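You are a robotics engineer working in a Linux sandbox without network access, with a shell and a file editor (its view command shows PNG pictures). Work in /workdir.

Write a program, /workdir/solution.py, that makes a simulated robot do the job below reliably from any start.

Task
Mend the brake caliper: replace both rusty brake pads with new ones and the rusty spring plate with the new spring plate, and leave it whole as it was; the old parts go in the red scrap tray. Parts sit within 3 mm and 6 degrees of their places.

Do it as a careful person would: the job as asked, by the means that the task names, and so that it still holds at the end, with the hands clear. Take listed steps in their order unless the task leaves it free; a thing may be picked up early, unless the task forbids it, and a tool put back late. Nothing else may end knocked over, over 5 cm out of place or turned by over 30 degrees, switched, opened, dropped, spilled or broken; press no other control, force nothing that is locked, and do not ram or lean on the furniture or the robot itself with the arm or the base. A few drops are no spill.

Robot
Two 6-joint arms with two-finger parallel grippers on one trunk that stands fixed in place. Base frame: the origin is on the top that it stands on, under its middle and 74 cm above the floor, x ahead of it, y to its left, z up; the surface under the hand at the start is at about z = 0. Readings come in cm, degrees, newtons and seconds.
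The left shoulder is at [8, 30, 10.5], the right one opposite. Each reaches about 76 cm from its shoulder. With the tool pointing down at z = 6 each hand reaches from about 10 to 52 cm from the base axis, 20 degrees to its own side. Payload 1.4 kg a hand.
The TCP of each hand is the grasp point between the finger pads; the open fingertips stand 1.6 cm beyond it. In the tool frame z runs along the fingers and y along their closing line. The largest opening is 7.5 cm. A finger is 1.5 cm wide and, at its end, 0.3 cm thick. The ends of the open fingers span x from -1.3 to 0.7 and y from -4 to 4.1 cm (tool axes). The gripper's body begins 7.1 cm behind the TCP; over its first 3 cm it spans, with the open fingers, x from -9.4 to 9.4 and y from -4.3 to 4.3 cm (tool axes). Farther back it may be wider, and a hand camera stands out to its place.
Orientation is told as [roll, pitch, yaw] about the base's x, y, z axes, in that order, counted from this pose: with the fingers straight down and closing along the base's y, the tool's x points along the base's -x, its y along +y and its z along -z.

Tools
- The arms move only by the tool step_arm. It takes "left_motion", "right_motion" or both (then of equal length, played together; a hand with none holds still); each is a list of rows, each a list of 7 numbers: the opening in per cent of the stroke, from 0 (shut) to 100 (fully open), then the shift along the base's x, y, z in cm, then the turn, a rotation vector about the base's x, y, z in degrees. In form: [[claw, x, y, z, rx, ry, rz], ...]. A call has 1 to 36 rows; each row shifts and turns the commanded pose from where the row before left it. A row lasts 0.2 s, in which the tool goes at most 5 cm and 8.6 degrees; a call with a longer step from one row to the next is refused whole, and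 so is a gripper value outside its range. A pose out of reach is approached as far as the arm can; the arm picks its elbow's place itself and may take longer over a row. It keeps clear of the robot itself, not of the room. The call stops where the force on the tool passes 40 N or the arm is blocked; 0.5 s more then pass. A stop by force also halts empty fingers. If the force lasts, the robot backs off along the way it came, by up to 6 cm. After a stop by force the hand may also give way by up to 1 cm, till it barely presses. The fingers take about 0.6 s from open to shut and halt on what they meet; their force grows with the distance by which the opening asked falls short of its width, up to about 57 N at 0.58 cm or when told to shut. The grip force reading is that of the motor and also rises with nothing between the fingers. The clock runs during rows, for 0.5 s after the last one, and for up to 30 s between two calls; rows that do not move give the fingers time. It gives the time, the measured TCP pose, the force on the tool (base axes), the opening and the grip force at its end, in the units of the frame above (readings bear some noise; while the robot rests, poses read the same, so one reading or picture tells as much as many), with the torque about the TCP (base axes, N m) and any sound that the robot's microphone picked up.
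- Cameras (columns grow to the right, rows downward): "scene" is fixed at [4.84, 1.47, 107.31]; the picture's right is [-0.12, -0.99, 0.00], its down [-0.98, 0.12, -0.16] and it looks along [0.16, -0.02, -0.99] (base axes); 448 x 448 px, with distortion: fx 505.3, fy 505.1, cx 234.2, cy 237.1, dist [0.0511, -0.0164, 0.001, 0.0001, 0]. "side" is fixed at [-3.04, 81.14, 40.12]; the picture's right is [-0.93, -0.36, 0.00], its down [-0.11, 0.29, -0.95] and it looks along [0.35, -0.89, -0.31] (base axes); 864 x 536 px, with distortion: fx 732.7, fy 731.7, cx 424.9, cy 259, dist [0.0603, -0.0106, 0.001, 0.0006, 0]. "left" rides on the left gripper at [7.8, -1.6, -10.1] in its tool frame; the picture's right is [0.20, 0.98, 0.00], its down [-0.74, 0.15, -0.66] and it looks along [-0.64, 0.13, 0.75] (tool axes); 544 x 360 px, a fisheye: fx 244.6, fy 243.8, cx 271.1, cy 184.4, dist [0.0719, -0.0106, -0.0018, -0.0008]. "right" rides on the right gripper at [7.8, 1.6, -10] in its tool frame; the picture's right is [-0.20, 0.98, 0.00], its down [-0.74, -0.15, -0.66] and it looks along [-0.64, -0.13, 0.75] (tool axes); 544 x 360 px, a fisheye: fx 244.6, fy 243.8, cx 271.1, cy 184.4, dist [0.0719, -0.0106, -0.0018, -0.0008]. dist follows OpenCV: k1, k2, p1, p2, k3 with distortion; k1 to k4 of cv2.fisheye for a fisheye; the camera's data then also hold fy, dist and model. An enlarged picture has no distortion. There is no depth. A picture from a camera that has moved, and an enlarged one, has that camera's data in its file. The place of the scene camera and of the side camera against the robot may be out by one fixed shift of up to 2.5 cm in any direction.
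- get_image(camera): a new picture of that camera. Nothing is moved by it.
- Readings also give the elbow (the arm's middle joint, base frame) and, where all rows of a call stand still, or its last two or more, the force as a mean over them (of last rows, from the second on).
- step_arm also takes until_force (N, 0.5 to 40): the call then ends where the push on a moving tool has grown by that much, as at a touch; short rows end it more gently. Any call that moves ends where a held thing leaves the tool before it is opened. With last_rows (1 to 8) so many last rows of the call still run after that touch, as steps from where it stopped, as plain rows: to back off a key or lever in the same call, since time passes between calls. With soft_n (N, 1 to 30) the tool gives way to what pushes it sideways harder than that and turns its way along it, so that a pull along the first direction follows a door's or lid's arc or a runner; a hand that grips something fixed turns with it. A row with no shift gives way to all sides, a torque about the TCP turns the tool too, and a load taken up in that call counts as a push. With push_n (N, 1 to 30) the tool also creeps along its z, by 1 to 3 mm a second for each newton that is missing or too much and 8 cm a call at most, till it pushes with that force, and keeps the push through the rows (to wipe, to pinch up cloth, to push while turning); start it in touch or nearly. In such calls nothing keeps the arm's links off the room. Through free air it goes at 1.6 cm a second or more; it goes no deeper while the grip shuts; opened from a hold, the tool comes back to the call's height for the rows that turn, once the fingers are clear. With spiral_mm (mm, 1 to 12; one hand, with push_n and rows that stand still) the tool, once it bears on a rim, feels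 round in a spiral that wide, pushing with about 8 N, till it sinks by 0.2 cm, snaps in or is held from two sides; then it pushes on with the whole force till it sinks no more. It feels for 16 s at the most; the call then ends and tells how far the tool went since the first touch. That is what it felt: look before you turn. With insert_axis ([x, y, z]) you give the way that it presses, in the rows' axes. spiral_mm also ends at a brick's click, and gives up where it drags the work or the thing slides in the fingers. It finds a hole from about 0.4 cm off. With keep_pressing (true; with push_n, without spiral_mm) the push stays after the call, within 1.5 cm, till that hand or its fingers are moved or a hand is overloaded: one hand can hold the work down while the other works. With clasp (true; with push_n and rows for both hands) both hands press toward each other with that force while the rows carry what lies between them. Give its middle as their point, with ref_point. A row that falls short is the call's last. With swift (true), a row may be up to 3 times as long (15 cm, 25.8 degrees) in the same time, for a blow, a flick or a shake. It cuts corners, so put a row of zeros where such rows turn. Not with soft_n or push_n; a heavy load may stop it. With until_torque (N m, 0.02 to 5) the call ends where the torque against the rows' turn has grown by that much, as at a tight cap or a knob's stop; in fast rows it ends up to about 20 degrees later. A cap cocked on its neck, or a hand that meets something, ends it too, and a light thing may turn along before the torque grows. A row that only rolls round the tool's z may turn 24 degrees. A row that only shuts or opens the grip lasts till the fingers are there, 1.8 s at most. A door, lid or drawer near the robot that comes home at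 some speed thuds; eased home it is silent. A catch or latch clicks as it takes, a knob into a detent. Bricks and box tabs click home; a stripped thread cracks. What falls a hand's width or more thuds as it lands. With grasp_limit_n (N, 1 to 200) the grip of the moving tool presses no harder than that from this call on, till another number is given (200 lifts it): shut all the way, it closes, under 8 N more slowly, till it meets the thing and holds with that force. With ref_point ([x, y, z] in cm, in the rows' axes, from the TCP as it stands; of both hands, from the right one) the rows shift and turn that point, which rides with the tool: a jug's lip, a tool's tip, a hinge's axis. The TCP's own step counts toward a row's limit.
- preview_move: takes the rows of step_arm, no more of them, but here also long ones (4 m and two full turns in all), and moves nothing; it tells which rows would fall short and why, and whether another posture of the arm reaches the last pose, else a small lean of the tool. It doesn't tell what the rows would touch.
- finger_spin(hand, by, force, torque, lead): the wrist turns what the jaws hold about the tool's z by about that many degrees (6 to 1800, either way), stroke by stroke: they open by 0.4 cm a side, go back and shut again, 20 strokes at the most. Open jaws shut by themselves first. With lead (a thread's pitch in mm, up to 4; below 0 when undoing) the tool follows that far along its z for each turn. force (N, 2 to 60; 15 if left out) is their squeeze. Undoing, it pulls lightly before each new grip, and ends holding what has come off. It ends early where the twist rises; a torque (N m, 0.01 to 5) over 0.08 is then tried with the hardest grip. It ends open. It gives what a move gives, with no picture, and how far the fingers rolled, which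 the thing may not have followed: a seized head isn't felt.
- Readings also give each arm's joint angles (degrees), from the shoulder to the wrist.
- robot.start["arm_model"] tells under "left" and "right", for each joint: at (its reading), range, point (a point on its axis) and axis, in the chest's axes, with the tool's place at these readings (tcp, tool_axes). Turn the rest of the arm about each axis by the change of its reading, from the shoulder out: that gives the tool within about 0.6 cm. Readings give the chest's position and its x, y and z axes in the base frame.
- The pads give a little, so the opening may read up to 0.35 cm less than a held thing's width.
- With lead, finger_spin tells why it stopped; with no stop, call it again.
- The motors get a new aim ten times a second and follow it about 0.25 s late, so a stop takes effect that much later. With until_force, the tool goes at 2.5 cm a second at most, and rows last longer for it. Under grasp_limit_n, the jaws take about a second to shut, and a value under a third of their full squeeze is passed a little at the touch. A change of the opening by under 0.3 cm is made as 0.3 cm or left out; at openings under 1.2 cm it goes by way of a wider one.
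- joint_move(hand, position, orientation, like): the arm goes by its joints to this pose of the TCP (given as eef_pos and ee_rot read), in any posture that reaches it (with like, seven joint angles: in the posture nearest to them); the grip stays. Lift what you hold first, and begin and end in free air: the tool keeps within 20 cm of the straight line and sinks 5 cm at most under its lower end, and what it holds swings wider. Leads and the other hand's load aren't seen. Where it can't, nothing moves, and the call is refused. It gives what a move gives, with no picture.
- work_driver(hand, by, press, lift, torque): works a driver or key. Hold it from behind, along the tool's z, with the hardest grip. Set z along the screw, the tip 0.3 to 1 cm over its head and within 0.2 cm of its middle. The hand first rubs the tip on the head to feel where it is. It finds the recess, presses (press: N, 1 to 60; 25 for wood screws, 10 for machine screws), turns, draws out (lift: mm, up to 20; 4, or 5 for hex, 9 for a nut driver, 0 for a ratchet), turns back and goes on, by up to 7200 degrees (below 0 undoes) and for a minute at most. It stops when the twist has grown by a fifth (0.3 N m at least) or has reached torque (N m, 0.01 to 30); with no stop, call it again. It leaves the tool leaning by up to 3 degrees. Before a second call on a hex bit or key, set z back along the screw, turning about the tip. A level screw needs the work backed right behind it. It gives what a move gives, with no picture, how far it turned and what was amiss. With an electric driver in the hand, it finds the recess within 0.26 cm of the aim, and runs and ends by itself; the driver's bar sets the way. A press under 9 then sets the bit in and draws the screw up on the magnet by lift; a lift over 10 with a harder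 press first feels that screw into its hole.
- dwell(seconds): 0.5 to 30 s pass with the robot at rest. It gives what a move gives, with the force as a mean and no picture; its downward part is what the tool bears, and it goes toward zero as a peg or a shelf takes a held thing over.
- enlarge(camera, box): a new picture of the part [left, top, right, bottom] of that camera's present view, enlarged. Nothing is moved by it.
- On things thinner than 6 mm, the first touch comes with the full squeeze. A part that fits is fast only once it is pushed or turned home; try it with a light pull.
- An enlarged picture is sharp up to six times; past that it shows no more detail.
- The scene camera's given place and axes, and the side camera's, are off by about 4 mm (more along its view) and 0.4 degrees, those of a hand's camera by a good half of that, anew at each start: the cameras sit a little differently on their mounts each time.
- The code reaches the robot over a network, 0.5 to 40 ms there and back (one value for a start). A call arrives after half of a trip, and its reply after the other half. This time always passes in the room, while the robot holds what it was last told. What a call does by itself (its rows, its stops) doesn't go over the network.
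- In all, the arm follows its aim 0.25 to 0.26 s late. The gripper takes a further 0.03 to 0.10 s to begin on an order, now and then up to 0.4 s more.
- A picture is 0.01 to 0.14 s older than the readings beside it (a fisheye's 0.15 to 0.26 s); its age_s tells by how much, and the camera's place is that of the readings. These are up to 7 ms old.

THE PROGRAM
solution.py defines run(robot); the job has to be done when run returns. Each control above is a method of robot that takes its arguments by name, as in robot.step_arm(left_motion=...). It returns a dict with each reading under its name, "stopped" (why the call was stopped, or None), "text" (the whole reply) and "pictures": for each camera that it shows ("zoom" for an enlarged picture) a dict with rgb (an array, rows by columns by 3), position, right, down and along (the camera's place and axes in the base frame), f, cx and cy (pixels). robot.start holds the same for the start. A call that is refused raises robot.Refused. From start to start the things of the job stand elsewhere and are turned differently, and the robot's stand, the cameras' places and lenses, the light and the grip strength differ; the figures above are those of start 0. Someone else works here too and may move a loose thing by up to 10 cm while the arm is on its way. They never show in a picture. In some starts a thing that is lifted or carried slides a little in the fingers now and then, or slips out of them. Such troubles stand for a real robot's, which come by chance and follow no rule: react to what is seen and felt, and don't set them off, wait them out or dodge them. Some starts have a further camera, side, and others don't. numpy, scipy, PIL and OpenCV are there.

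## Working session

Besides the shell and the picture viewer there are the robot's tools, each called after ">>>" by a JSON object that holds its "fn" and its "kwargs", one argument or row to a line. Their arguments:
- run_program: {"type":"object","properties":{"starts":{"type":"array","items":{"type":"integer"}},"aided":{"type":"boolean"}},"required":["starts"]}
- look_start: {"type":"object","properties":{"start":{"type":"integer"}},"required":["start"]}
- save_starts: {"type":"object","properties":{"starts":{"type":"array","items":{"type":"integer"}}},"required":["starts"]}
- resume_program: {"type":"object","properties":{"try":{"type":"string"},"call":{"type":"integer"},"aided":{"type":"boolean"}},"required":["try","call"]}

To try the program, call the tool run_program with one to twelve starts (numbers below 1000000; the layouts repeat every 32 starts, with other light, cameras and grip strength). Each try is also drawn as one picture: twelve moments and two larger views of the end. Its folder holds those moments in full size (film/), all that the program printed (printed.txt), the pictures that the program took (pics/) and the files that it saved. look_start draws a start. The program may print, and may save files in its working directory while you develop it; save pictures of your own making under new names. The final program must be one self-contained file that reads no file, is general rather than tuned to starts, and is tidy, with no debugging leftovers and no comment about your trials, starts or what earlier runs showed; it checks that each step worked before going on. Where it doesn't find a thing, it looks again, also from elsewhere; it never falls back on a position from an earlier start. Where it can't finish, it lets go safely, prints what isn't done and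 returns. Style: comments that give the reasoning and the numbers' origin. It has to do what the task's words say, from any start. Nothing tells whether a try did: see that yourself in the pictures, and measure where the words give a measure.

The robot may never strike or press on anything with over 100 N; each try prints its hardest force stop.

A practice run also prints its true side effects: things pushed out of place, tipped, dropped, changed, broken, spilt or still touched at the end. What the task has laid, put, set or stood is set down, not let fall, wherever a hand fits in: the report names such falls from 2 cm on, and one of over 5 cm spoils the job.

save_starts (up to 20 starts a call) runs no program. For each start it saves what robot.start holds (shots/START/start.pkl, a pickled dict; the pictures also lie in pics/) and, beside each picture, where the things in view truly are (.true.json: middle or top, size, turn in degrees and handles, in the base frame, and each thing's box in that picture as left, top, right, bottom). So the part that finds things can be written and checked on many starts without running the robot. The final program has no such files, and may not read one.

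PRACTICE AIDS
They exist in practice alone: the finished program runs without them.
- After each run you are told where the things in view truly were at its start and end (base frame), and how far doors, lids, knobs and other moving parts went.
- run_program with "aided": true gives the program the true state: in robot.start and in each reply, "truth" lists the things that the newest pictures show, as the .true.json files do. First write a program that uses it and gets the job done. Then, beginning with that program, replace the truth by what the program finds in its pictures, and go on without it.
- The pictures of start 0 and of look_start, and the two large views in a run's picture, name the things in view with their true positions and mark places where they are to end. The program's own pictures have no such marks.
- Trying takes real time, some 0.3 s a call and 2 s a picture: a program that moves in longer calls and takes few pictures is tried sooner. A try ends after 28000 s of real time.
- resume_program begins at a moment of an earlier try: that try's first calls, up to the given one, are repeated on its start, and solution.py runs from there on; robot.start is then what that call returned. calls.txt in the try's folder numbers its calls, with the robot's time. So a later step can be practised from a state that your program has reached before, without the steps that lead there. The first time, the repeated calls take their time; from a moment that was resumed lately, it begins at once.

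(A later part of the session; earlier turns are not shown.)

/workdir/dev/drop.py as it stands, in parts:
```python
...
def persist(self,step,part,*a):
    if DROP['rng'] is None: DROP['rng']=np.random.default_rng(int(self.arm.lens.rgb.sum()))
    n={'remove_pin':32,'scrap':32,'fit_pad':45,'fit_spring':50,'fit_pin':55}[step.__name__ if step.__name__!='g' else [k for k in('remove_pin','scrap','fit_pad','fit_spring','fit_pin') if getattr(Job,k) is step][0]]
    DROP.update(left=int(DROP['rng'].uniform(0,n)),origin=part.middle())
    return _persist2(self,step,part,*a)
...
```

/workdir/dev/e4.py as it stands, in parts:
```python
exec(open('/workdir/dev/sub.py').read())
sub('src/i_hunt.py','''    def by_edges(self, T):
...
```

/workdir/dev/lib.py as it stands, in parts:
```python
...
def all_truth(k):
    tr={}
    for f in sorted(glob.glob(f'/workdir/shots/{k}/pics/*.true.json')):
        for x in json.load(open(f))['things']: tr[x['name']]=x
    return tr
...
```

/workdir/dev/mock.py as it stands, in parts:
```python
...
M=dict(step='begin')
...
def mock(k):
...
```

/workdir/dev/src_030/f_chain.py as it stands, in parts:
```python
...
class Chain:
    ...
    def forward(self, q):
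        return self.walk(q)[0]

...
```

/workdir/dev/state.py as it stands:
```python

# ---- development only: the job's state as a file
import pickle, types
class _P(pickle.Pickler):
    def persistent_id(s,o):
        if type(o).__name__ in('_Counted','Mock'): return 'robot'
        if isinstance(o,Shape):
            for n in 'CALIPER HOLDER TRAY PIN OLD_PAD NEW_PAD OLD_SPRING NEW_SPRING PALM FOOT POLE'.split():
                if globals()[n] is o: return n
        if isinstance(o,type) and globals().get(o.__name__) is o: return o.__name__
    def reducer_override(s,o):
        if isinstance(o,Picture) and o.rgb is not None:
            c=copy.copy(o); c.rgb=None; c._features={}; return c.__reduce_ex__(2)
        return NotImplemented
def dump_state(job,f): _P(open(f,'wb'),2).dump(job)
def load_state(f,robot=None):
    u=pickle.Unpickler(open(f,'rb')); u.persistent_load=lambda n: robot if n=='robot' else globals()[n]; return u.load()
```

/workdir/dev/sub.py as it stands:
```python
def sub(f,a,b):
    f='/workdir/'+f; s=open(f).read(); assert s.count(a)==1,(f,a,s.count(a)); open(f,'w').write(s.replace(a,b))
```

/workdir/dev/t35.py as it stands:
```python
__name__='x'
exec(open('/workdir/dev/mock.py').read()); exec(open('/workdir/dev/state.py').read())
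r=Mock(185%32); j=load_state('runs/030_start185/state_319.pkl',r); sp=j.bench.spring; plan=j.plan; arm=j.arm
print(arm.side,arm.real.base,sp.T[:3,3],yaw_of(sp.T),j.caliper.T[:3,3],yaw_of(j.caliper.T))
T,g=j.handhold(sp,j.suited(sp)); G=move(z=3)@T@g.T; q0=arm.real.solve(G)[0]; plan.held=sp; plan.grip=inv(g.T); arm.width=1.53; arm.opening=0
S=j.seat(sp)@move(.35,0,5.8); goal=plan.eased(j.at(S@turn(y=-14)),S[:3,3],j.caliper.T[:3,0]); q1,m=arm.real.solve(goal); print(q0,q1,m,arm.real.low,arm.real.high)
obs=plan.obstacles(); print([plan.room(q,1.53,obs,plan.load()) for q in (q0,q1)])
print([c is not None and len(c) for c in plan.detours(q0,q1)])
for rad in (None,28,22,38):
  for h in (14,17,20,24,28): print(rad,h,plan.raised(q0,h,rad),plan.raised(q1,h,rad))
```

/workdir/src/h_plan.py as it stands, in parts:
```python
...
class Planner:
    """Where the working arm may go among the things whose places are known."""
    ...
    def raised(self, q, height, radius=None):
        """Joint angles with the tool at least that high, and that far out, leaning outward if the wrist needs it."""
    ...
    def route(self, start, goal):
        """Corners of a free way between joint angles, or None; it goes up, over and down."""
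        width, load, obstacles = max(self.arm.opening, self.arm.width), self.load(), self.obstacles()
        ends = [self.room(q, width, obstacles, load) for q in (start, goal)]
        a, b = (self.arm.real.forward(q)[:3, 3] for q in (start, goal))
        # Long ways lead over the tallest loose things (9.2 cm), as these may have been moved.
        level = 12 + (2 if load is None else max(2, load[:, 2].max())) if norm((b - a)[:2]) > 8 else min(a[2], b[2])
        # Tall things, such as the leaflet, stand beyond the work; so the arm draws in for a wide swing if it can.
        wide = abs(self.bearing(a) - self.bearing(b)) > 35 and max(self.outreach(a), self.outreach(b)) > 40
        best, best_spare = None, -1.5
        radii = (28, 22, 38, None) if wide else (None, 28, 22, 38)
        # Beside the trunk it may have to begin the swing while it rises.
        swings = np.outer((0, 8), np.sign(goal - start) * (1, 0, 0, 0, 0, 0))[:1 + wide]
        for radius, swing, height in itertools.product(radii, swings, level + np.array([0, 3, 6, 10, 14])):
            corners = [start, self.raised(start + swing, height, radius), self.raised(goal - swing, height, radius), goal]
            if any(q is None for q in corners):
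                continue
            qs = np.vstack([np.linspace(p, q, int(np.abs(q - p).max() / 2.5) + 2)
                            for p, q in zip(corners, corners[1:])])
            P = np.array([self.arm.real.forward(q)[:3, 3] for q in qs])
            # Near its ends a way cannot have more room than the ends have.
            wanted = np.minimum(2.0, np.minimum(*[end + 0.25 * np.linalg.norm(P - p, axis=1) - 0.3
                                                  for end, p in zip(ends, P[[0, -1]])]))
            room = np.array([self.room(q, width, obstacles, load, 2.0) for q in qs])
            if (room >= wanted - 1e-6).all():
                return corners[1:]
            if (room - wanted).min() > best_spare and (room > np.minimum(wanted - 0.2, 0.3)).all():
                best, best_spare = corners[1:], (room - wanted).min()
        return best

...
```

```bash
cd /workdir; cat > dev/t40.py <<'E'
__name__='x'
exec(open('/workdir/dev/mock.py').read())
_r=Planner.route
def route(s,a,b):
    c=_r(s,a,b)
    if M['step']=='remove_pin': print(np.round(s.arm.real.forward(a)[:3,3]),np.round(a),'->',c and [np.round(s.arm.real.forward(q)[:3,3]).tolist() for q in c],np.round(b),file=sys.stderr)
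    return c
Planner.route=route
mock(1)
print(all_truth(1)['rusty spring plate'])
E
python3 dev/t40.py; cat src/i_find.py src/i_sight.py
```

```text
1 10s 252 1111 ['pin[16, 0]', 'pin[39, 50]', '[-8, -6]', '[9, 6]', '[9, -6]', 'remove_pin near leaflet 0.3']
{'name': 'rusty spring plate', 'centre': [31.5, 7.0, 8.9], 'size': [3.9, 9.8, 3.4], 'yaw': -90.0, 'tilt': 0, 'foot_top_z': [7.2, 10.6], 'box': [425, 248, 464, 279]}
# ---------------------------------------------------------------------------
# Searching a picture
# ---------------------------------------------------------------------------

LARGE = 15  # a thing of this radius does not go into an enlarged picture from the hand
CELL = 0.5  # the bench is mapped in cells of this size, as far as the arms reach
GRID = np.stack(np.meshgrid(np.arange(0, 78, CELL), np.arange(-66, 66, CELL), indexing="ij"), -1)


def cell_of(p):
    index = np.clip((p[..., :2] - GRID[0, 0]) / CELL, 0, np.subtract(GRID.shape[:2], 1)).astype(int)
    return index[..., 0], index[..., 1]


def mean_over(values, size):
    return ndimage.uniform_filter(values.astype(np.float32), int(size / CELL), mode="constant")


class TopView:
    """What a picture shows at a height above each cell of the bench, where no known thing is in the way."""

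    def __init__(self, pic, height, known):
        X = apply(inv(pic.T), np.dstack([GRID, np.full(GRID.shape[:2], height)]))
        uv, self.seen = pic.pixels(X), X[..., 2] > 1
        self.seen &= pic.inside(uv)
        self.seen[self.seen] = np.isinf(cast([(s, inv(pic.T) @ T) for s, T in known], unit(X[self.seen]))[0])
        self.seen = ndimage.binary_erosion(self.seen, iterations=2)
        image = pic.features(1.0)
        slope = np.hypot(*(cv2.Sobel(image[..., 0], cv2.CV_32F, k, 1 - k) / 8 for k in (0, 1)))
        # The bench fills most of the view; it is grey and its blotches and shadows have soft edges.
        look, self.steep = sample(image, uv), -unit(X) @ pic.T[2, :3]
        if self.seen.any():
            look -= np.median(look[self.seen & (self.steep >= np.median(self.steep[self.seen]))], axis=0)
        self.hue, self.sharp = look[..., 1:], sample(cv2.dilate(slope, np.ones((3, 3))), uv) > 0.04
        self.grey = np.linalg.norm(self.hue, axis=-1) < 0.2
        self.bare = self.seen & self.grey & ~self.sharp & (np.abs(look[..., 0]) < 0.5)

    def clear(self):
        """The largest unbroken bare stretch that is seen from above; edges cut the floor and the leaflet off from it."""
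        labels, _ = ndimage.label(self.bare & (self.steep > 0.6))
        return labels == 1 + np.bincount(labels.ravel(), minlength=2)[1:].argmax()

    def bareness(self, size):
        """The share of bare bench in what is seen of a square around each cell."""
        return mean_over(self.bare, size) / (mean_over(self.seen, size) + 0.02)

    def seeds(self, colour, size):
        """Places, the likeliest first, where something of that colour and size stands on bare bench."""
        if colour == STEEL:
            match = self.sharp & self.grey
        else:  # shade takes much of a colour's strength, but leaves its hue
            hue = TINTS[colour, 1:]
            match = (unit(self.hue) @ unit(hue) > 0.93) & (self.hue @ hue > 0.35 * hue @ hue)
        amount, share = mean_over(mean_over(match * self.seen, size), size / 2), self.bareness(2 * size + 6)
        peaks = (amount == ndimage.maximum_filter(amount, int(1.5 * size / CELL))) & (amount > 0.03) & (share > 0.15)
        spots = GRID[peaks][np.argsort(-(amount * share ** 2)[peaks])]
        return [p for k, p in enumerate(spots) if k == 0 or cdist([p], spots[:k]).min() > size / 2]


def sweep(pic, shape, rests, turns, spot, others, slack, prior):
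    """The best fit of a shape that rests in one of these poses, turned by up to 'turns', within 'slack' of a spot."""
    to_camera, options = inv(pic.T), []
    hiding = [(s, to_camera @ T) for s, T in others]
    for rest in rests:
        middle = np.r_[spot, apply(rest, shape.middle)[2]]
        scale = pic.f[0] / norm(middle - pic.T[:3, 3])
        for yaw in np.arange(0, turns, 60 / shape.radius):  # a step moves the shape's rim by a centimetre
            T = flat(*spot, yaw) @ rest
            edges = Edges(pic, shape, to_camera @ T, hiding, 120)
            if len(edges.P) > 25:
                shift, score = edges.best_shift(pic, slack * scale, round(max(1.0, 0.2 * scale), 1))
                moved = pic.on_level(pic.project(middle) + shift, middle[2]) - middle
                options.append((-score, len(options), pose(moved) @ T))

    def best_of(poses, reach):
        fits = [Fit(pic, shape, T, others, reach, doubt(prior, inv(T) @ pose(apply(T, shape.middle)))) for T in poses]
        return max(fits, key=lambda fit: fit.score, default=None)

    best = best_of([T for _, _, T in sorted(options)[:5]], 0.5)
    # The tray is nearly square and changes its outline as it shifts, so its fit may have ended across or beside it.
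    if best and shape.radius > LARGE and best.score > 0.2:
        shifts = itertools.product((-1.3, 0, 1.3), (-1.3, 0, 1.3), (0, 90))
        around = best_of([flat(*np.r_[best.T[:2, 3], yaw_of(best.T)] + shift) for shift in shifts], 1.0)
        best = max(best, around, key=lambda fit: fit.score)
    return best


# ---------------------------------------------------------------------------
# Looking
# ---------------------------------------------------------------------------

# Where an arm looks over the bench from: its bearing, and how far the camera is turned, both toward the other arm.
LOOKOUTS = [(-20, 80), (55, -80), (25, 0), (10, 80), (20, -80), (65, 0), (-20, 0), (50, 80), (-40, -80)]
SEEN_AT = {YELLOW: 5, BLUE: 4, RED: 2, RUST: 1, STEEL: 1}  # about the height of what shows a thing's colour
SEEN = 0.3  # a right fit has 0.4 to 0.7 of its edges in the picture, a wrong one up to about 0.25


class Eyes:
    """An arm with its camera, the fixed cameras, and what they have shown of the things on the bench."""

    def __init__(self, robot, side, bench):
        self.arm, self.bench, self.things, self.caliper = Arm(robot, side), bench, bench.things, bench.caliper
        self.plan = Planner(self.arm, self.things)
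        self.stands = [Stand(robot, name) for name in ("scene", "side") if name in robot.start["pictures"]]
        self.bare = np.zeros(GRID.shape[:2], bool)  # where the bench was seen to be free

    def lookout(self, bearing, spin):
        """A pose near the arm's foot that is higher than all things on the bench."""
        inward = -np.sign(self.arm.real.base[1])
        return flat(*self.arm.real.base[:2], inward * bearing) @ tool((22, 0, 28), 0, 32) @ turn(z=-inward * spin)

    def park(self):
        self.plan.go(self.lookout(-52, 0))

    def around(self, *sought):
        """All else that may show in a picture."""
        if self.plan.held:
            self.plan.held.put(self.arm.T @ self.plan.grip)
        others = [(t.shape, t.T) for t in self.things if t not in sought and t.T is not None]
        return others + hand_shapes(self.arm.T, self.arm.width)

    def own(self, camera):
        """What of the robot may show to a camera."""
        return self.plan.fixed + ([] if camera is self.arm else [(arm_shape(self.arm), np.eye(4))])

    def picture(self, thing, margin=0.0):
        self.around()
        box = block(GREY, *zip(thing.shape.low - margin, thing.shape.high + margin))[0][1]
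        return self.arm.picture(apply(thing.T, box if margin else thing.shape.corners))

    def fit(self, pic, thing, slack, prior, guess=None):
        return Fit(pic, thing.shape, thing.T if guess is None else guess, self.around(thing), slack, prior)

    def sweep_at(self, camera, thing, spot, slack):
        """The fit of a thing, with what sits in it, that rests any way near a spot; None if it is not there."""
        riders = [t for t in self.things if t.carrier is thing]
        shape = Shape(thing.shape.solids + sum((placed(t.shape.solids, t.offset) for t in riders), []))
        reach = (slack + 0.8 * shape.radius) * np.array([-1, 1])
        box = block(GREY, spot[0] + reach, spot[1] + reach, (0, shape.high[2]))[0][1]
        pic = camera.picture(None if camera is self.arm and shape.radius > LARGE else box)
        prior = [1, 1, 0.3, 0.6, 0.6, 6] if camera.aligned else [2, 2, 1.5, 3, 3, 6]
        turns = 360 if riders or isinstance(thing, Part) else 180
        fit = sweep(pic, shape, thing.rests, turns, spot, self.around(thing, *riders) + self.own(camera), slack, prior)
        # Of the many poses tried, some suit by chance, and the more so the fewer edges they have in view.
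        if fit and fit.score > SEEN - 0.02 + 2 / np.sqrt(fit.count + 1) and norm(apply(fit.T, shape.middle)[:2] - spot) < 2 * slack:
            return fit
        return None

    # -- things whose places are nearly known

    def sight_caliper(self, slack=0.25):
        """Set the arm's calibration right by a look at the caliper; gives the picture if that worked."""
        caliper, guess = self.caliper, self.caliper.T
        if slack > 2:
            rough = self.sweep_at(self.arm, caliper, guess[:2, 3], 2 * slack)
            guess = min((rough.T @ M for M in caliper.twins), key=lambda T: norm(gap(T, caliper.T)[3:])) if rough else guess
        pic = self.picture(caliper, slack if slack > 1 else 0)
        fit = self.fit(pic, caliper, min(slack, 1.5), doubt([slack] * 3 + [3 * slack] * 3, move(z=6)), guess)
        if fit.score < SEEN or fit.count < 200 or not self.arm.learn(pic, fit, True):
            return None
        change = flat(*self.arm.error[MARK]) @ inv(caliper.T)
        for thing in self.things:
            if thing.carrier is None and thing.T is not None:
                thing.put(change @ thing.T)
        return pic

    def sight(self, thing, slack):
        """Set right the place of a thing that rests on something level; tells whether it is there."""
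        pic = self.picture(thing, slack) if thing.shape.radius < LARGE else self.arm.picture()
        fit = self.fit(pic, thing, slack, doubt([slack, slack, 0.15, 0.5, 0.5, 8], inv(thing.T) @ pose(thing.middle())))
        there = fit.score > SEEN and fit.count > 40
        if there:
            thing.put(fit.T, thing.carrier)
        return there

    def sight_held(self):
        """Set right how the held part lies in the fingers, between which it can slide and swivel."""
        part, pinch = self.plan.held, move(z=1.0)
        prior = doubt([0.3, 0.03, 0.3, 0.2, 5, 0.2], inv(self.plan.grip) @ pinch)
        for margin, swivel, enough in ((0.5, 24, SEEN), (4, 96, SEEN + 0.1)):
            pic, fits = self.picture(part, margin), []
            for angle in sorted(range(-swivel, swivel + 1, 8), key=abs):
                guess = self.arm.T @ pinch @ turn(y=angle) @ inv(pinch) @ self.plan.grip
                fits.append(self.fit(pic, part, 0.6 if fits or margin > 1 else 0.25, prior, guess))
                if fits[0].score > 0.55:
                    break
            fit = max(fits, key=lambda f: f.score * (f.count > 40))
            if fit.score > enough:
                change = gap(self.arm.T @ pinch, fit.T @ inv(self.plan.grip) @ pinch)
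                # A pin swivels toward the camera, where glints make a fit err by up to 0.4 cm and 5 degrees.
                if part.shape is not PIN or norm(change[:3]) > 0.45 or norm(change[3:]) > 6:
                    self.plan.grip = inv(self.arm.T) @ fit.T
                    self.arm.burden = part.weight, apply(self.plan.grip, part.shape.middle)
                return

    # -- things whose places are not known

    def views(self):
        """The cameras to search with, in turn; the arm moves on before each of its views."""
        self.park()
        yield from self.stands
        for lookout in LOOKOUTS:
            if self.plan.reaches(self.lookout(*lookout)):
                yield self.arm

    def spot(self, camera, pic, thing):
        """Whether a wide picture shows a thing. It must stand on bare bench, as the leaflet has drawings of it."""
        size, before = 1.1 * thing.shape.radius, thing.T
        thing.put(None)
        for seed in TopView(pic, SEEN_AT[thing.colour], self.around() + self.own(camera)).seeds(thing.colour, size)[:3]:
            fit = self.sweep_at(camera, thing, seed, 2 + 0.45 * size)
            if fit and pic.inside(pic.project(apply(fit.T, thing.points))).mean() > 0.8:
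                thing.put(fit.T)
                if TopView(pic, 0, self.around() + self.own(camera)).bareness(2 * size + 2)[cell_of(thing.middle())] > 0.3:
                    return True
                thing.put(None)
        thing.put(before)
        return False

    def examine(self, thing):
        """Set right from nearby the place of a thing that is roughly known; tells whether it is there."""
        T = self.plan.vantage(thing.middle(), 20)
        fit = T is not None and self.plan.reaches(T) and self.sweep_at(self.arm, thing, thing.middle()[:2], 3)
        if fit:
            thing.put(fit.T)
        return bool(fit)

    def seek(self, *things, least=1):
        """Find things on the bench, in view after view, and note on the way where the bench is bare."""
        missing = list(things)
        for count, camera in enumerate(self.views(), 1):
            pic = camera.picture()
            missing = [thing for thing in missing if not self.spot(camera, pic, thing)]
            if camera.aligned:
                self.bare |= TopView(pic, 0, self.around() + self.own(camera)).clear()
            if count >= least and not missing:
                break
        if missing:
            raise Trouble("not found: " + ", ".join(thing.name for thing in missing))
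        for thing in things if self.arm.aligned else ():
            self.examine(thing)

    # -- parts that have fallen or been moved

    def ground(self):
        """The cells where a part can have come to lie: the bare bench, the things on it and the gaps between."""
        cells, level = self.bare.copy(), np.dstack([GRID, np.zeros(GRID.shape[:2])])
        for thing in (self.caliper, self.bench.tray, self.bench.holder):
            cells |= thing.spans(level)
        spread = ndimage.distance_transform_edt(~cells) < 8 / CELL
        return ndimage.distance_transform_edt(spread) > 8 / CELL

    def viewpoints(self, target, away):
        """Poses from which to see a place: from above, then from sides as far apart as can be had."""
        # Beyond the ground stands the leaflet, which rises by 1.4 cm a cm to a height of 26 cm.
        clutter = np.minimum(1.5 * CELL * ndimage.distance_transform_edt(~self.ground()), 28)
        poses = [self.plan.facing(target, away + more, spin, out, aside) for more in (0, 5, -5)
                 for out in (-4, 8, 20, 32, 44) for spin in (0, 45, -45, 90, -90) for aside in (0, 15, -15, 30, -30)]
        poses = [T for T in poses if T is not None and all(
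            (P[:, 2] > clutter[cell_of(P)]).all() for P in [apply(T, hand_points(STROKE))])]
        sights = unit([target - (T @ self.arm.eye)[:3, 3] for T in poses])
        apart = np.full(len(poses), 0.6)  # radians; more gives no better depth, and more is hidden
        while poses and apart.max() > 0.1:
            k = np.argmax(apart - 0.4 * sights[:, 2] * (apart > 0.1))
            yield poses[k]
            apart = np.minimum(apart, np.linalg.norm(sights - sights[k], axis=1))

    def looks(self, part, spot, close):
        """Clues to a part from pictures of a place from three sides, close ones or wide ones."""
        # What has fallen may stand on top of the caliper.
        spot = np.r_[spot[:2], np.interp(norm(spot[:2] - self.caliper.T[:2, 3]), (6, 16), (8, 2))]
        looks, box = [], spot + block(GREY, (-7, 7), (-7, 7), (-2, 3))[0][1]
        for _ in itertools.islice(filter(self.plan.reaches, self.viewpoints(spot, 15 if close else 23)), 3):
            for thing in () if looks else self.things:  # it may have knocked its neighbours aside
                if thing.carrier is None and thing not in (part, self.caliper) and norm(thing.middle() - spot) < 20:
                    self.sight(thing, 1.5)
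            looks.append(Clues(self.arm.picture(box if close else None), self.around(part), spot, self.ground()))
        return looks

    def leads(self, part):
        """Places where a part may be: where it has been of late, and what catches the eye near there."""
        spots = [apply(T, part.shape.middle) for T in (part.T, *reversed(part.trail))]
        spot, ground, size = spots[0], self.ground(), 1.1 * part.shape.radius

        def noticed(looks):
            hunted = [apply(T, part.shape.middle) for T in Hunt(looks, part).by_colour(spot, 26)] if looks else []
            seeds = [p for look in looks for p in TopView(look.pic, 1, look.known).seeds(part.colour, size)]
            seeds = [p for p in seeds if norm(p - spot[:2]) < 30 and ground[cell_of(p)]]
            return hunted[:1] + seeds[:2] + hunted[1:len(looks) ** 2]

        yield spot
        yield from noticed(self.looks(part, spot, False))
        yield from spots[1:]
        for camera in self.views():
            yield from noticed([Clues(camera.picture(), self.around(part) + self.own(camera), spot, ground)])

    def fallen(self, part):
        """A part's pose, lowered until it meets the bench or a thing."""
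        obstacles, T = self.plan.obstacles(part), part.T
        for _ in range(80):
            P = apply(move(z=-0.5) @ T, part.points)
            if min(P[:, 2].min(), distance(P, obstacles, 1)) > 0:
                T = move(z=-0.5) @ T
        return T

    def find(self, part):
        """The pose of a part, however it lies."""
        part.put(self.fallen(part), part.carrier)
        searched = []
        likely = [part.T, *part.trail, *(self.caliper.T @ part.seat @ pose(shift) for shift in part.shifts())]
        for spot in self.leads(part):
            if all(norm(spot[:2] - p) > 4 for p in searched):
                searched.append(spot[:2])
                looks = self.looks(part, spot, True)
                score, T = Hunt(looks, part).best(spot, likely) if len(looks) > 1 else (0, None)
                if score > SEEN + 0.08:
                    return T
        raise Trouble(f"the {part.name} was not found")

    # -- calibration

    def calibrate(self):
        """Learn the errors of the arm and the fixed cameras from views of the caliper, and where the pins' heads are."""
        views = [(18, 0, 22, 0), (15, -50, 25, 15), (13, -95, 28, 0), (13, -40, 45, -15), (13, 40, 45, 15),
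                 (13, 95, 28, 0), (13, 50, 25, -20), (11, 0, 15, 0), (12, 0, 25, 30), (12, 0, 25, -30)]
        caliper, good, heads = self.caliper, 0, np.zeros(2)
        self.arm.error[MARK] = *caliper.T[:2, 3], yaw_of(caliper.T)
        caliper.put(flat(*self.arm.error[MARK]))
        for view in views:
            T = self.plan.vantage(apply(caliper.T, (0, 0, 5)), *view)
            if T is not None:
                self.plan.go(T)
                pic = self.sight_caliper([3, 1.5, 1.5, 1.2, 0.6][min(good, 4)])
                good += pic is not None
                for k, M in enumerate(caliper.twins if pic else []):
                    others = [(caliper.shape, caliper.T), *hand_shapes(self.arm.T, self.arm.width)]
                    fit = Fit(pic, HEADS, caliper.T @ M, others, 0.1, doubt([0.05] * 3 + [0.2] * 3))
                    heads[k] += (fit.score - SEEN) * fit.count
        if good < 6:
            raise Trouble("the arm could not be calibrated on the caliper")
        self.arm.error[MARK][2] += 180 * heads.argmax()
        caliper.put(flat(*self.arm.error[MARK]))
        self.arm.aligned = True
        self.park()
        for stand in self.stands:
            fit = self.sweep_at(stand, caliper, caliper.T[:2, 3], 6)
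            stand.aligned = fit is not None
            if stand.aligned:
                stand.shift = pose(apply(caliper.T, (0, 0, 5)) - apply(fit.T, (0, 0, 5)))
        self.stands = [stand for stand in self.stands if stand.aligned]

[27. 38. 28.] [-20. -20.  86.  82.  90.   0.] -> [[27.0, 38.0, 28.0], [28.0, 1.0, 17.0], [28.0, 1.0, 14.0]] [ 54.  20.  76.  76.  84. -35.]
[28. -9.  9.] [ 62.  42.  54.  75.  85. -28.] -> [[28.0, -9.0, 14.0], [16.0, -1.0, 14.0], [16.0, -1.0, 5.0]] [ 72.  12. 108.  47.  90.   0.]
[16. -1.  7.] [ 72.  11. 104.  52.  90.   0.] -> [[16.0, -1.0, 14.0], [34.0, 1.0, 14.0], [34.0, 1.0, 14.0]] [ 50.  24.  72.  70.  91. -41.]
[35. -9.  9.] [ 57.  48.  45.  74.  93. -34.] -> [[35.0, -9.0, 14.0], [40.0, 50.0, 14.0], [40.0, 50.0, 5.0]] [-31.  26.  89.  52.  90.   0.]
```

```bash
cd /workdir; cat > /tmp/e.py <<'E'
exec(open('/workdir/dev/sub.py').read())
sub('src/h_plan.py', """            corners = [start, self.raised(start + swing, height, radius), self.raised(goal - swing, height, radius), goal]
            if any(q is None for q in corners):
                continue
""", """            over = [self.raised(q, height, radius) for q in (start + swing, goal - swing)]
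            if any(q is None for q in over):
                continue
            up, down = (self.raised(q, height) if wide else None for q in (start + swing, goal - swing))
            corners = [q for q in (start, up, *over, down, goal) if q is not None]
""")
E
python3 /tmp/e.py; python3 dev/t35.py | head -4;  (python3 dev/mock.py 25 0 1 2 3 4 5 6 7 8 9 10 11 12 13 14 > /tmp/m1.txt 2>&1 &) ; python3 dev/mock.py 15 16 17 18 19 20 21 22 23 24 26 27 28 29 30 31 > /tmp/m2.txt 2>&1; sleep 15; cat /tmp/m1.txt /tmp/m2.txt
```

```text
right [  5.99 -29.99   6.42] [ 7.75 12.16 -0.06] -175.82653738177208 [ 37.83 -21.62   0.  ] -44.24406408948307
[ 84.93  36.04  69.31  77.59  70.94 -99.72] [ 23.95   4.91  92.69  70.54 118.91  64.95] 18.414025976663524 [-147.67  -86.98   30.41  -87.05    1.33 -114.56] [173.33 119.02 175.41  88.95 177.33 121.44]
[np.float64(0.11823224507108865), np.float64(0.9015945900051943)]
[5, 8, 8]
25 8s 254 1130 ['pin[33, -43]', 'pin[23, -54]', '[-8, -6]', '[10, 5]', '[10, -6]', 'begin near leaflet -1.1']
0 10s 269 1247 ['pin[33, 47]', 'pin[20, 54]', '[-8, -6]', '[9, 6]', '[9, -6]', 'regrasp new spring plate']
1 9s 253 1138 ['pin[16, 0]', 'pin[39, 50]', '[-8, -6]', '[9, 6]', '[9, -6]']
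2 9s 254 1126 ['pin[29, 53]', 'pin[16, 0]', '[-8, -6]', '[9, 6]', '[9, -6]']
3 8s 270 1141 ['pin[33, -43]', 'pin[23, -54]', '[-8, -6]', '[10, 5]', '[10, -6]', 'regrasp new pad']
4 7s 251 1078 ['pin[29, -50]', 'pin[19, 6]', '[-8, -6]', '[10, 5]', '[10, -6]']
5 9s 254 1186 ['pin[33, 43]', 'pin[23, 54]', '[-8, -6]', '[9, 6]', '[9, -6]']
6 9s 252 1108 ['pin[30, 47]', 'pin[16, 0]', '[-8, -6]', '[9, 6]', '[9, -6]']
7 10s 254 1211 ['pin[39, 50]', 'pin[26, 53]', '[-8, -6]', '[9, 6]', '[9, -6]']
8 8s 254 1099 ['pin[33, -43]', 'pin[23, -54]', '[-8, -6]', '[10, 5]', '[10, -6]', 'begin near leaflet 2.7']
9 7s 254 1086 ['pin[33, -43]', 'pin[23, -54]', '[-8, -6]', '[10, 5]', '[10, -6]', 'begin near leaflet 0.0']
10 9s 256 1180 ['pin[26, 50]', 'pin[33, 37]', '[-8, -6]', '[9, 6]', '[9, -6]']
11 9s 253 1109 ['pin[20, 54]', 'pin[16, 0]', '[-8, -6]', '[9, 6]', '[9, -6]']
12 7s 253 1062 ['pin[33, -43]', 'pin[23, -54]', '[-8, -6]', '[10, 5]', '[10, -6]']
13 7s 253 1054 ['pin[33, -43]', 'pin[23, -54]', '[-8, -6]', '[10, 5]', '[10, -6]', 'begin near caliper cle 2.9']
14 11s 254 1214 ['pin[33, 50]', 'pin[20, 54]', '[-8, -6]', '[9, 6]', '[9, -6]']
15 11s 269 1266 ['pin[33, 50]', 'pin[20, 54]', '[-8, -6]', '[9, 6]', '[9, -6]', 'regrasp new spring plate']
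16 8s 260 1105 ['pin[29, -50]', 'pin[20, -54]', '[-8, -6]', '[10, 5]', '[10, -6]']
17 7s 254 1086 ['pin[33, -43]', 'pin[23, -54]', '[-8, -6]', '[10, 5]', '[10, -6]', 'begin near leaflet -1.5']
18 9s 254 1134 ['pin[26, 53]', 'pin[16, 0]', '[-8, -6]', '[9, 6]', '[9, -6]']
19 10s 254 1209 ['pin[39, 50]', 'pin[23, 54]', '[-8, -6]', '[9, 6]', '[9, -6]']
20 9s 253 1144 ['pin[33, -40]', 'pin[29, -53]', '[-5, -9]', '[4, 10]', '[2, 1]']
21 9s 254 1184 ['pin[33, 43]', 'pin[23, 54]', '[-8, -6]', '[9, 6]', '[9, -6]']
22 10s 269 1261 ['pin[39, 46]', 'pin[23, 54]', '[-8, -6]', '[9, 6]', '[9, -6]', 'regrasp new spring plate']
23 10s 256 1230 ['pin[23, 54]', 'pin[35, 53]', '[-8, -6]', '[9, 6]', '[9, -6]']
24 10s 255 1252 ['pin[33, 47]', 'pin[20, 54]', '[-8, -6]', '[9, 6]', '[9, -6]']
26 9s 254 1124 ['pin[23, 54]', 'pin[16, 0]', '[-8, -6]', '[9, 6]', '[9, -6]']
27 11s 255 1239 ['pin[33, 47]', 'pin[20, 54]', '[-8, -6]', '[9, 6]', '[9, -6]']
28 11s 253 1130 ['pin[20, 54]', 'pin[16, 0]', '[-8, -6]', '[9, 6]', '[9, -6]']
29 11s 255 1227 ['pin[30, 44]', 'pin[23, 54]', '[-8, -6]', '[9, 6]', '[9, -6]']
30 8s 254 1216 ['pin[33, 43]', 'pin[23, 54]', '[-8, -6]', '[9, 6]', '[9, -6]']
31 8s 254 1180 ['pin[33, 40]', 'pin[29, 53]', '[-8, -6]', '[9, 6]', '[9, -6]']
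```

```bash
cd /workdir; cp -r src dev/src_031; sed -e "s/DROP.update(left=int(DROP\['rng'\].uniform(0,n)),origin=part.middle())/DROP.update(left=int(DROP['rng'].uniform(0,n)) if n in(45,50) else None,origin=part.middle())/" dev/drop.py > dev/drop_new.py; diff dev/drop.py dev/drop_new.py; cat dev/mk.sh; dev/mk.sh src/*.py dev/state.py dev/dbg.py dev/drop_new.py; wc -l solution.py; cat dev/dbg.py | head -70; df -h /workdir | tail -1; du -sh runs
```

```text
8c8
<     DROP.update(left=int(DROP['rng'].uniform(0,n)),origin=part.middle())
---
>     DROP.update(left=int(DROP['rng'].uniform(0,n)) if n in(45,50) else None,origin=part.middle())
#!/bin/bash
cd /workdir; cat "$@" > solution.py; python3 -m py_compile solution.py
2441 solution.py


# ---- development only: overlays of all fits, and a log
import os, pickle, time, sys, traceback
from PIL import Image
np.set_printoptions(precision=2,suppress=True,linewidth=200)
DBG=dict(n=0,calls=0,job=None,f=None,who=('','',0),pics=True,t0=time.time())
_NAMES={id(globals()[n]):n for n in 'CALIPER HOLDER TRAY PIN OLD_PAD NEW_PAD OLD_SPRING NEW_SPRING PALM'.split()}
_NAMES.update({id(FINGERS[0]):'FINGERS[0]',id(FINGERS[1]):'FINGERS[1]'})
def log(*a):
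    with open('log.txt','a') as f: print(*a,file=f)
def overlay(pic,shape,T,others=(),name='',img=None,col=(0,255,0)):
    e=Edges(pic,shape,inv(pic.T)@T,[(s,inv(pic.T)@M) for s,M in others],1200)
    im=pic.rgb.copy() if img is None else img
    for u in e.uv: im[int(round(u[1])),int(round(u[0]))]=col
    return im
def packpic(pic):
    p=dict(pic.__dict__); p['_features']={}; p['rgb']=cv2.imencode('.jpg',pic.rgb,[1,97])[1]; return p
def savefit(pic,shape,f,others,guess=None,tag='f',name=None,**kw):
    DBG['n']+=1; name=name or _NAMES.get(id(shape),"x"); n=f'{tag}{DBG["n"]:03d}_{name}'
    im=overlay(pic,shape,f.T,others) if f else pic.rgb.copy()
    if f: cv2.putText(im,f'{n} {f.score:.2f} {f.count}',(4,14),0,.5,(255,0,255),1)
    Image.fromarray(im).save(n+'.jpg',quality=85)
    pickle.dump(dict(pic=packpic(pic),shape=name,T=f and f.T,guess=guess,others=[(_NAMES.get(id(s)),M) for s,M in others],**kw),open(n+'.pkl','wb'))
    return n
_fit=Eyes.fit
def fit(self,pic,thing,slack,prior,guess=None):
    f=_fit(self,pic,thing,slack,prior,guess); g=thing.T if guess is None else guess
    if pic is DBG.get('lastfit') and f.score<=DBG['best']+.005: return f
    DBG['lastfit'],DBG['best']=pic,f.score
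    n=savefit(pic,thing.shape,f,self.around(thing),g,slack=slack,prior=prior,tool=self.arm.T,width=self.arm.width)
    log(' ',n,sys._getframe(1).f_code.co_name,'%.2f'%f.score,f.count,gap(np.eye(4),inv(g)@f.T)); return f
Eyes.fit=fit
_sweep=sweep
def sweep(pic,shape,rests,turns,spot,others,slack,prior):
    t=time.time(); f=_sweep(pic,shape,rests,turns,spot,others,slack,prior); L=sys._getframe(1).f_locals
    if 'thing' not in L: return f
    n=savefit(pic,shape,f,others,tag='f',name=_NAMES[id(L['thing'].shape)],spot=spot,slack=slack,prior=prior)
    log(' ',n,'SWEEP',getattr(L['camera'],'name','hand'),np.array(spot),*(('%.2f'%f.score,f.count,f.T[:3,3],'yaw %.0f tilt %.0f'%(yaw_of(f.T),tilt_of(f.T))) if f else ()),'%.1fs'%(time.time()-t)); return f
_TopView=TopView.__init__
def _tv(self,pic,height,known):
    _TopView(self,pic,height,known)
    if pic is not DBG.get('last'):
        DBG['last']=pic; n=savefit(pic,None,None,known,name='view'); log(' ',n)
TopView.__init__=_tv
_bn=TopView.bareness
def _bareness(self,size):
    r=_bn(self,size); L=sys._getframe(1).f_locals
    if 'fit' in L: log('     bareness %.2f'%r[cell_of(L['thing'].middle())])
    return r
TopView.bareness=_bareness
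_take=Arm.take
def take(self,reply):
    _take(self,reply)
    if reply is self.robot.start: return
    for l in reply.get('text','').split('\n'):
        k=l.split(':')[0]
        if not (k.startswith(('left_','right_','left joints','right joints','clock','chest','picture')) or not l.strip()) and 'camera' not in l: log('   >>',l[:260])
Arm.take=take
_play=Arm.play
def play(self,path,rest=0,effort=np.zeros(6)):
    k=1+(sys._getframe(1).f_code.co_name=='sail'); who,who2,F=sys._getframe(k).f_code.co_name,sys._getframe(k+1).f_code.co_name,sys._getframe(k).f_locals.get('force')
    try: _play(self,path,rest,effort)
    finally:
        j=DBG['job']
        if j is not None and self is j.arm and j.caliper.T is not None:
            C=j.caliper.T; R=C[:3,:3]; d=gap(self.real.forward(path[-1]),self.T); ex=''
            if who=='bear': ex='F %.1f'%norm(F)
            p=apply(inv(C),(self.T@j.plan.grip if j.plan.held else self.T)[:3,3])
            log('   ',who2[:9].ljust(9),who[:6].ljust(6),'H' if j.plan.held else 'T',p,'e',d[:3]@R,np.round(d[3:]@R,1),'f',np.round(self.force@R),'w',self.width,ex,'#%d'%DBG['calls'])
/dev/vda        252G  5.5G   76G   7% /
3.9G	runs
```

>>> {"fn": "run_program", "kwargs": {
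  "starts": [193,196,199,202,205,214],
  "aided": true
}}

```text
start 193: the program ran to its end; ended at 817 s after 620 calls; force stops 0; side effects: none; picture: runs/032_start193/film.png
truly, at the start (base frame, cm): new blue brake pad middle [30.3, 31.2, 4.8], turned -59.0 degrees; new blue brake pad middle [27.5, 36.0, 4.8], turned 121.0 degrees; new spring plate middle [26.6, 52.0, 1.7], turned -5.0 degrees; pad pin middle [27.7, 6.1, 8.4], turned -90.0 degrees; pad pin middle [35.3, 6.1, 8.4], turned -90.0 degrees; rusty brake pad middle [31.5, 5.2, 7.2], turned -90.0 degrees; rusty brake pad middle [31.5, 8.8, 7.2], turned 90.0 degrees; rusty spring plate middle [31.5, 7.0, 8.9], turned -90.0 degrees; red scrap tray inside top [35.0, -24.5, 0.4], turned -90.0 degrees; red scrap tray middle [35.0, -24.5, 1.8], turned -90.0 degrees; pad holder middle [28.9, 33.6, 1.2], turned -59.0 degrees; leaflet middle [55.3, 16.3, 13.3], turned -77.0 degrees; caliper brush middle [62.9, -35.5, 1.9], turned -81.0 degrees; pad paste tub middle [66.0, 49.0, 2.8], turned -102.0 degrees; caliper cleaner aerosol middle [67.0, 62.0, 10.0], turned -82.0 degrees
truly, at the end (base frame, cm): new blue brake pad middle [31.6, 5.2, 7.2], turned -90.0 degrees; new blue brake pad middle [31.4, 8.8, 7.2], turned 90.0 degrees; new spring plate middle [31.4, 7.1, 8.9], turned 90.0 degrees; pad pin middle [27.7, 6.1, 8.4], turned -179.0 degrees; pad pin middle [35.3, 6.1, 8.4], turned -3.0 degrees; rusty brake pad middle [40.4, -29.9, 1.2], turned -90.0 degrees; rusty brake pad middle [29.9, -30.2, 1.2], turned 89.0 degrees; rusty spring plate middle [29.6, -17.2, 2.1], turned -92.0 degrees; red scrap tray inside top [35.0, -24.5, 0.4], turned -90.0 degrees; pad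 holder middle [27.7, 33.0, 1.2], turned -60.0 degrees; red scrap tray middle [35.0, -24.5, 1.8], turned -90.0 degrees
The caliper is mended, and the old parts are in the tray.

start 196: the program ran to its end; ended at 635 s after 509 calls; force stops 0; side effects: none; picture: runs/032_start196/film.png
truly, at the start (base frame, cm): new blue brake pad middle [12.6, -15.5, 4.8], turned -23.0 degrees; new blue brake pad middle [7.5, -13.3, 4.8], turned 157.0 degrees; new spring plate middle [35.1, -8.1, 1.7], turned -115.0 degrees; pad pin middle [29.4, -25.6, 8.4], turned -45.0 degrees; pad pin middle [34.8, -20.2, 8.4], turned -45.0 degrees; rusty brake pad middle [32.8, -23.6, 7.2], turned -45.0 degrees; rusty brake pad middle [30.2, -21.0, 7.2], turned 135.0 degrees; rusty spring plate middle [31.5, -22.3, 8.9], turned -45.0 degrees; red scrap tray inside top [56.2, -42.1, 0.4], turned -45.0 degrees; pad paste tub middle [26.2, 31.8, 2.8], turned -57.0 degrees; caliper cleaner aerosol middle [17.7, 41.7, 10.0], turned -37.0 degrees; red scrap tray middle [56.2, -42.1, 1.8], turned -45.0 degrees; leaflet middle [52.6, -3.2, 13.3], turned -44.0 degrees; pad holder middle [10.1, -14.4, 1.2], turned -23.0 degrees; sleeve case middle [67.5, 46.5, 16.8], turned 140.0 degrees; sleeve case lid middle [66.5, 45.4, 22.3], turned to -0.0 degrees (shut 0.0, open 105.0)
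truly, at the end (base frame, cm): new blue brake pad middle [32.7, -23.5, 7.2], turned -45.0 degrees; new blue brake pad middle [30.2, -21.0, 7.2], turned 135.0 degrees; new spring plate middle [31.4, -22.3, 8.9], turned 135.0 degrees; pad pin middle [29.4, -25.6, 8.4], turned 47.0 degrees; pad pin middle [34.8, -20.3, 8.4], turned 44.0 degrees; rusty brake pad middle [64.0, -42.1, 1.2], turned -48.0 degrees; rusty brake pad middle [56.2, -50.4, 1.2], turned 133.0 degrees; rusty spring plate middle [47.2, -40.7, 2.1], turned -46.0 degrees; red scrap tray inside top [56.2, -42.1, 0.4], turned -45.0 degrees; caliper cleaner aerosol middle [17.7, 41.7, 10.0], turned -37.0 degrees; pad paste tub middle [26.2, 31.8, 2.8], turned -57.0 degrees; pad holder middle [10.1, -14.4, 1.2], turned -23.0 degrees
truly, parts that move: sleeve case lid turns from 0 (shut) to 105 (open) degrees: -0 at the start, -0 to -0 on the way, -0 at the end
The caliper is mended, and the old parts are in the tray.

start 199: the program ran to its end; ended at 928 s after 671 calls; force stops 0; side effects: none; picture: runs/032_start199/film.png
truly, at the start (base frame, cm): new blue brake pad middle [30.2, 20.8, 4.8], turned -97.0 degrees; new blue brake pad middle [30.9, 26.3, 4.8], turned 83.0 degrees; new spring plate middle [27.6, 36.6, 1.7], turned 65.0 degrees; pad pin middle [27.7, 6.1, 8.4], turned -90.0 degrees; pad pin middle [35.3, 6.1, 8.4], turned -90.0 degrees; rusty brake pad middle [31.5, 5.2, 7.2], turned -90.0 degrees; rusty brake pad middle [31.5, 8.8, 7.2], turned 90.0 degrees; rusty spring plate middle [31.5, 7.0, 8.9], turned -90.0 degrees; red scrap tray inside top [35.0, -24.5, 0.4], turned -90.0 degrees; red scrap tray middle [35.0, -24.5, 1.8], turned -90.0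 degrees; pad holder middle [30.5, 23.5, 1.2], turned -97.0 degrees; leaflet middle [56.3, 16.2, 13.3], turned -95.0 degrees; caliper brush middle [62.9, -35.5, 1.9], turned -81.0 degrees; pad paste tub middle [66.0, 49.0, 2.8], turned -102.0 degrees; caliper cleaner aerosol middle [67.0, 62.0, 10.0], turned -82.0 degrees
truly, at the end (base frame, cm): new blue brake pad middle [31.6, 5.2, 7.2], turned -90.0 degrees; new blue brake pad middle [31.5, 8.7, 7.2], turned 90.0 degrees; new spring plate middle [31.7, 7.0, 8.9], turned -90.0 degrees; pad pin middle [27.7, 6.1, 8.4], turned 1.0 degrees; pad pin middle [35.3, 6.1, 8.4], turned 0.0 degrees; rusty brake pad middle [40.2, -29.8, 1.2], turned -91.0 degrees; rusty brake pad middle [29.9, -30.1, 1.2], turned 89.0 degrees; rusty spring plate middle [29.2, -17.0, 2.1], turned -95.0 degrees; red scrap tray inside top [35.0, -24.5, 0.4], turned -90.0 degrees; red scrap tray middle [35.0, -24.5, 1.8], turned -90.0 degrees; pad holder middle [33.2, 22.7, 1.2], turned -85.0 degrees
The caliper is mended, and the old parts are in the tray.

start 202: the program ran to its end; ended at 3198 s after 1074 calls; force stops 0; side effects: none; picture: runs/032_start202/film.png
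truly, at the start (base frame, cm): new blue brake pad middle [27.3, 19.6, 4.8], turned -87.0 degrees; new blue brake pad middle [27.1, 25.2, 4.8], turned 93.0 degrees; new spring plate middle [42.1, 47.3, 1.7], turned 105.0 degrees; pad pin middle [27.7, 6.1, 8.4], turned -90.0 degrees; pad pin middle [35.3, 6.1, 8.4], turned -90.0 degrees; rusty brake pad middle [31.5, 5.2, 7.2], turned -90.0 degrees; rusty brake pad middle [31.5, 8.8, 7.2], turned 90.0 degrees; rusty spring plate middle [31.5, 7.0, 8.9], turned -90.0 degrees; red scrap tray inside top [35.0, -24.5, 0.4], turned -90.0 degrees; red scrap tray middle [35.0, -24.5, 1.8], turned -90.0 degrees; pad holder middle [27.2, 22.4, 1.2], turned -87.0 degrees; leaflet middle [58.4, 15.1, 13.3], turned -89.0 degrees; caliper brush middle [62.9, -35.5, 1.9], turned -81.0 degrees; pad paste tub middle [66.0, 49.0, 2.8], turned -102.0 degrees; caliper cleaner aerosol middle [67.0, 62.0, 10.0], turned -82.0 degrees
truly, at the end (base frame, cm): new blue brake pad middle [31.4, 5.1, 7.2], turned -90.0 degrees; new blue brake pad middle [31.6, 8.9, 7.2], turned 90.0 degrees; new spring plate middle [33.2, 6.5, 8.8], turned 76.0 degrees; pad pin middle [30.0, 35.9, 0.5], turned 102.0 degrees; pad pin middle [9.2, 54.0, 0.5], turned -3.0 degrees; rusty brake pad middle [40.2, -30.0, 1.2], turned -92.0 degrees; rusty brake pad middle [29.7, -30.1, 1.2], turned 88.0 degrees; rusty spring plate middle [29.5, -17.1, 2.1], turned -95.0 degrees; red scrap tray inside top [35.0, -24.5, 0.4], turned -90.0 degrees; pad holder middle [27.2, 22.4, 1.2], turned -87.0 degrees; red scrap tray middle [35.0, -24.5, 1.8], turned -90.0 degrees
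Gave up: the fingers missed the new spring plate.
Not done: fit a new spring plate, put back a pin, put back a pin.

start 205: the program ran to its end; ended at 730 s after 625 calls; force stops 1, the hardest at 44 N; side effects: none; picture: runs/032_start205/film.png
truly, at the start (base frame, cm): new blue brake pad middle [21.5, -16.1, 4.8], turned -43.0 degrees; new blue brake pad middle [17.4, -12.2, 4.8], turned 137.0 degrees; new spring plate middle [34.5, -6.3, 1.7], turned -51.0 degrees; pad pin middle [36.5, -25.6, 8.4], turned -45.0 degrees; pad pin middle [41.8, -20.2, 8.4], turned -45.0 degrees; rusty brake pad middle [39.8, -23.6, 7.2], turned -45.0 degrees; rusty brake pad middle [37.2, -21.0, 7.2], turned 135.0 degrees; rusty spring plate middle [38.5, -22.3, 8.9], turned -45.0 degrees; red scrap tray inside top [63.3, -42.1, 0.4], turned -45.0 degrees; pad paste tub middle [33.2, 31.8, 2.8], turned -57.0 degrees; caliper cleaner aerosol middle [24.7, 41.7, 10.0], turned -37.0 degrees; pad holder middle [19.5, -14.1, 1.2], turned -43.0 degrees; red scrap tray middle [63.3, -42.1, 1.8], turned -45.0 degrees; leaflet middle [56.6, -0.1, 13.3], turned -43.0 degrees
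truly, at the end (base frame, cm): new blue brake pad middle [39.7, -23.6, 7.2], turned -45.0 degrees; new blue brake pad middle [37.3, -21.0, 7.2], turned 135.0 degrees; new spring plate middle [38.6, -22.2, 8.9], turned -45.0 degrees; pad pin middle [36.5, -25.6, 8.4], turned -141.0 degrees; pad pin middle [41.8, -20.2, 8.4], turned 46.0 degrees; rusty brake pad middle [70.8, -42.6, 1.2], turned -49.0 degrees; rusty brake pad middle [63.3, -50.1, 1.2], turned 133.0 degrees; rusty spring plate middle [54.1, -40.8, 2.1], turned -44.0 degrees; red scrap tray inside top [63.3, -42.1, 0.4], turned -45.0 degrees; caliper cleaner aerosol middle [24.7, 41.7, 10.0], turned -37.0 degrees; pad paste tub middle [33.2, 31.8, 2.8], turned -57.0 degrees; pad holder middle [19.3, -13.9, 1.2], turned -43.0 degrees
The caliper is mended, and the old parts are in the tray.

start 214: the program ran to its end; ended at 727 s after 541 calls; force stops 0; side effects: none; picture: runs/032_start214/film.png
truly, at the start (base frame, cm): new blue brake pad middle [35.9, 22.3, 4.8], turned -71.0 degrees; new blue brake pad middle [34.0, 27.6, 4.8], turned 109.0 degrees; new spring plate middle [21.4, 34.3, 1.7], turned -180.0 degrees; pad pin middle [27.7, 6.1, 8.4], turned -90.0 degrees; pad pin middle [35.3, 6.1, 8.4], turned -90.0 degrees; rusty brake pad middle [31.5, 5.2, 7.2], turned -90.0 degrees; rusty brake pad middle [31.5, 8.8, 7.2], turned 90.0 degrees; rusty spring plate middle [31.5, 7.0, 8.9], turned -90.0 degrees; red scrap tray inside top [35.0, -24.5, 0.4], turned -90.0 degrees; pad holder middle [35.0, 24.9, 1.2], turned -71.0 degrees; red scrap tray middle [35.0, -24.5, 1.8], turned -90.0 degrees; leaflet middle [57.7, 16.2, 13.3], turned -103.0 degrees;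 caliper brush middle [62.9, -35.5, 1.9], turned -81.0 degrees; pad paste tub middle [66.0, 49.0, 2.8], turned -102.0 degrees; caliper cleaner aerosol middle [67.0, 62.0, 10.0], turned -82.0 degrees
truly, at the end (base frame, cm): new blue brake pad middle [31.5, 5.2, 7.2], turned -90.0 degrees; new blue brake pad middle [31.5, 8.8, 7.2], turned 90.0 degrees; new spring plate middle [31.6, 6.9, 8.9], turned 90.0 degrees; pad pin middle [27.7, 6.1, 8.4], turned 0.0 degrees; pad pin middle [35.3, 6.1, 8.4], turned 5.0 degrees; rusty brake pad middle [40.2, -29.9, 1.2], turned -91.0 degrees; rusty brake pad middle [29.9, -30.4, 1.2], turned 89.0 degrees; rusty spring plate middle [29.6, -16.9, 2.1], turned -98.0 degrees; red scrap tray inside top [35.0, -24.5, 0.4], turned -90.0 degrees; red scrap tray middle [35.0, -24.5, 1.8], turned -90.0 degrees; pad holder middle [35.0, 24.9, 1.2], turned -71.0 degrees
The caliper is mended, and the old parts are in the tray.
```

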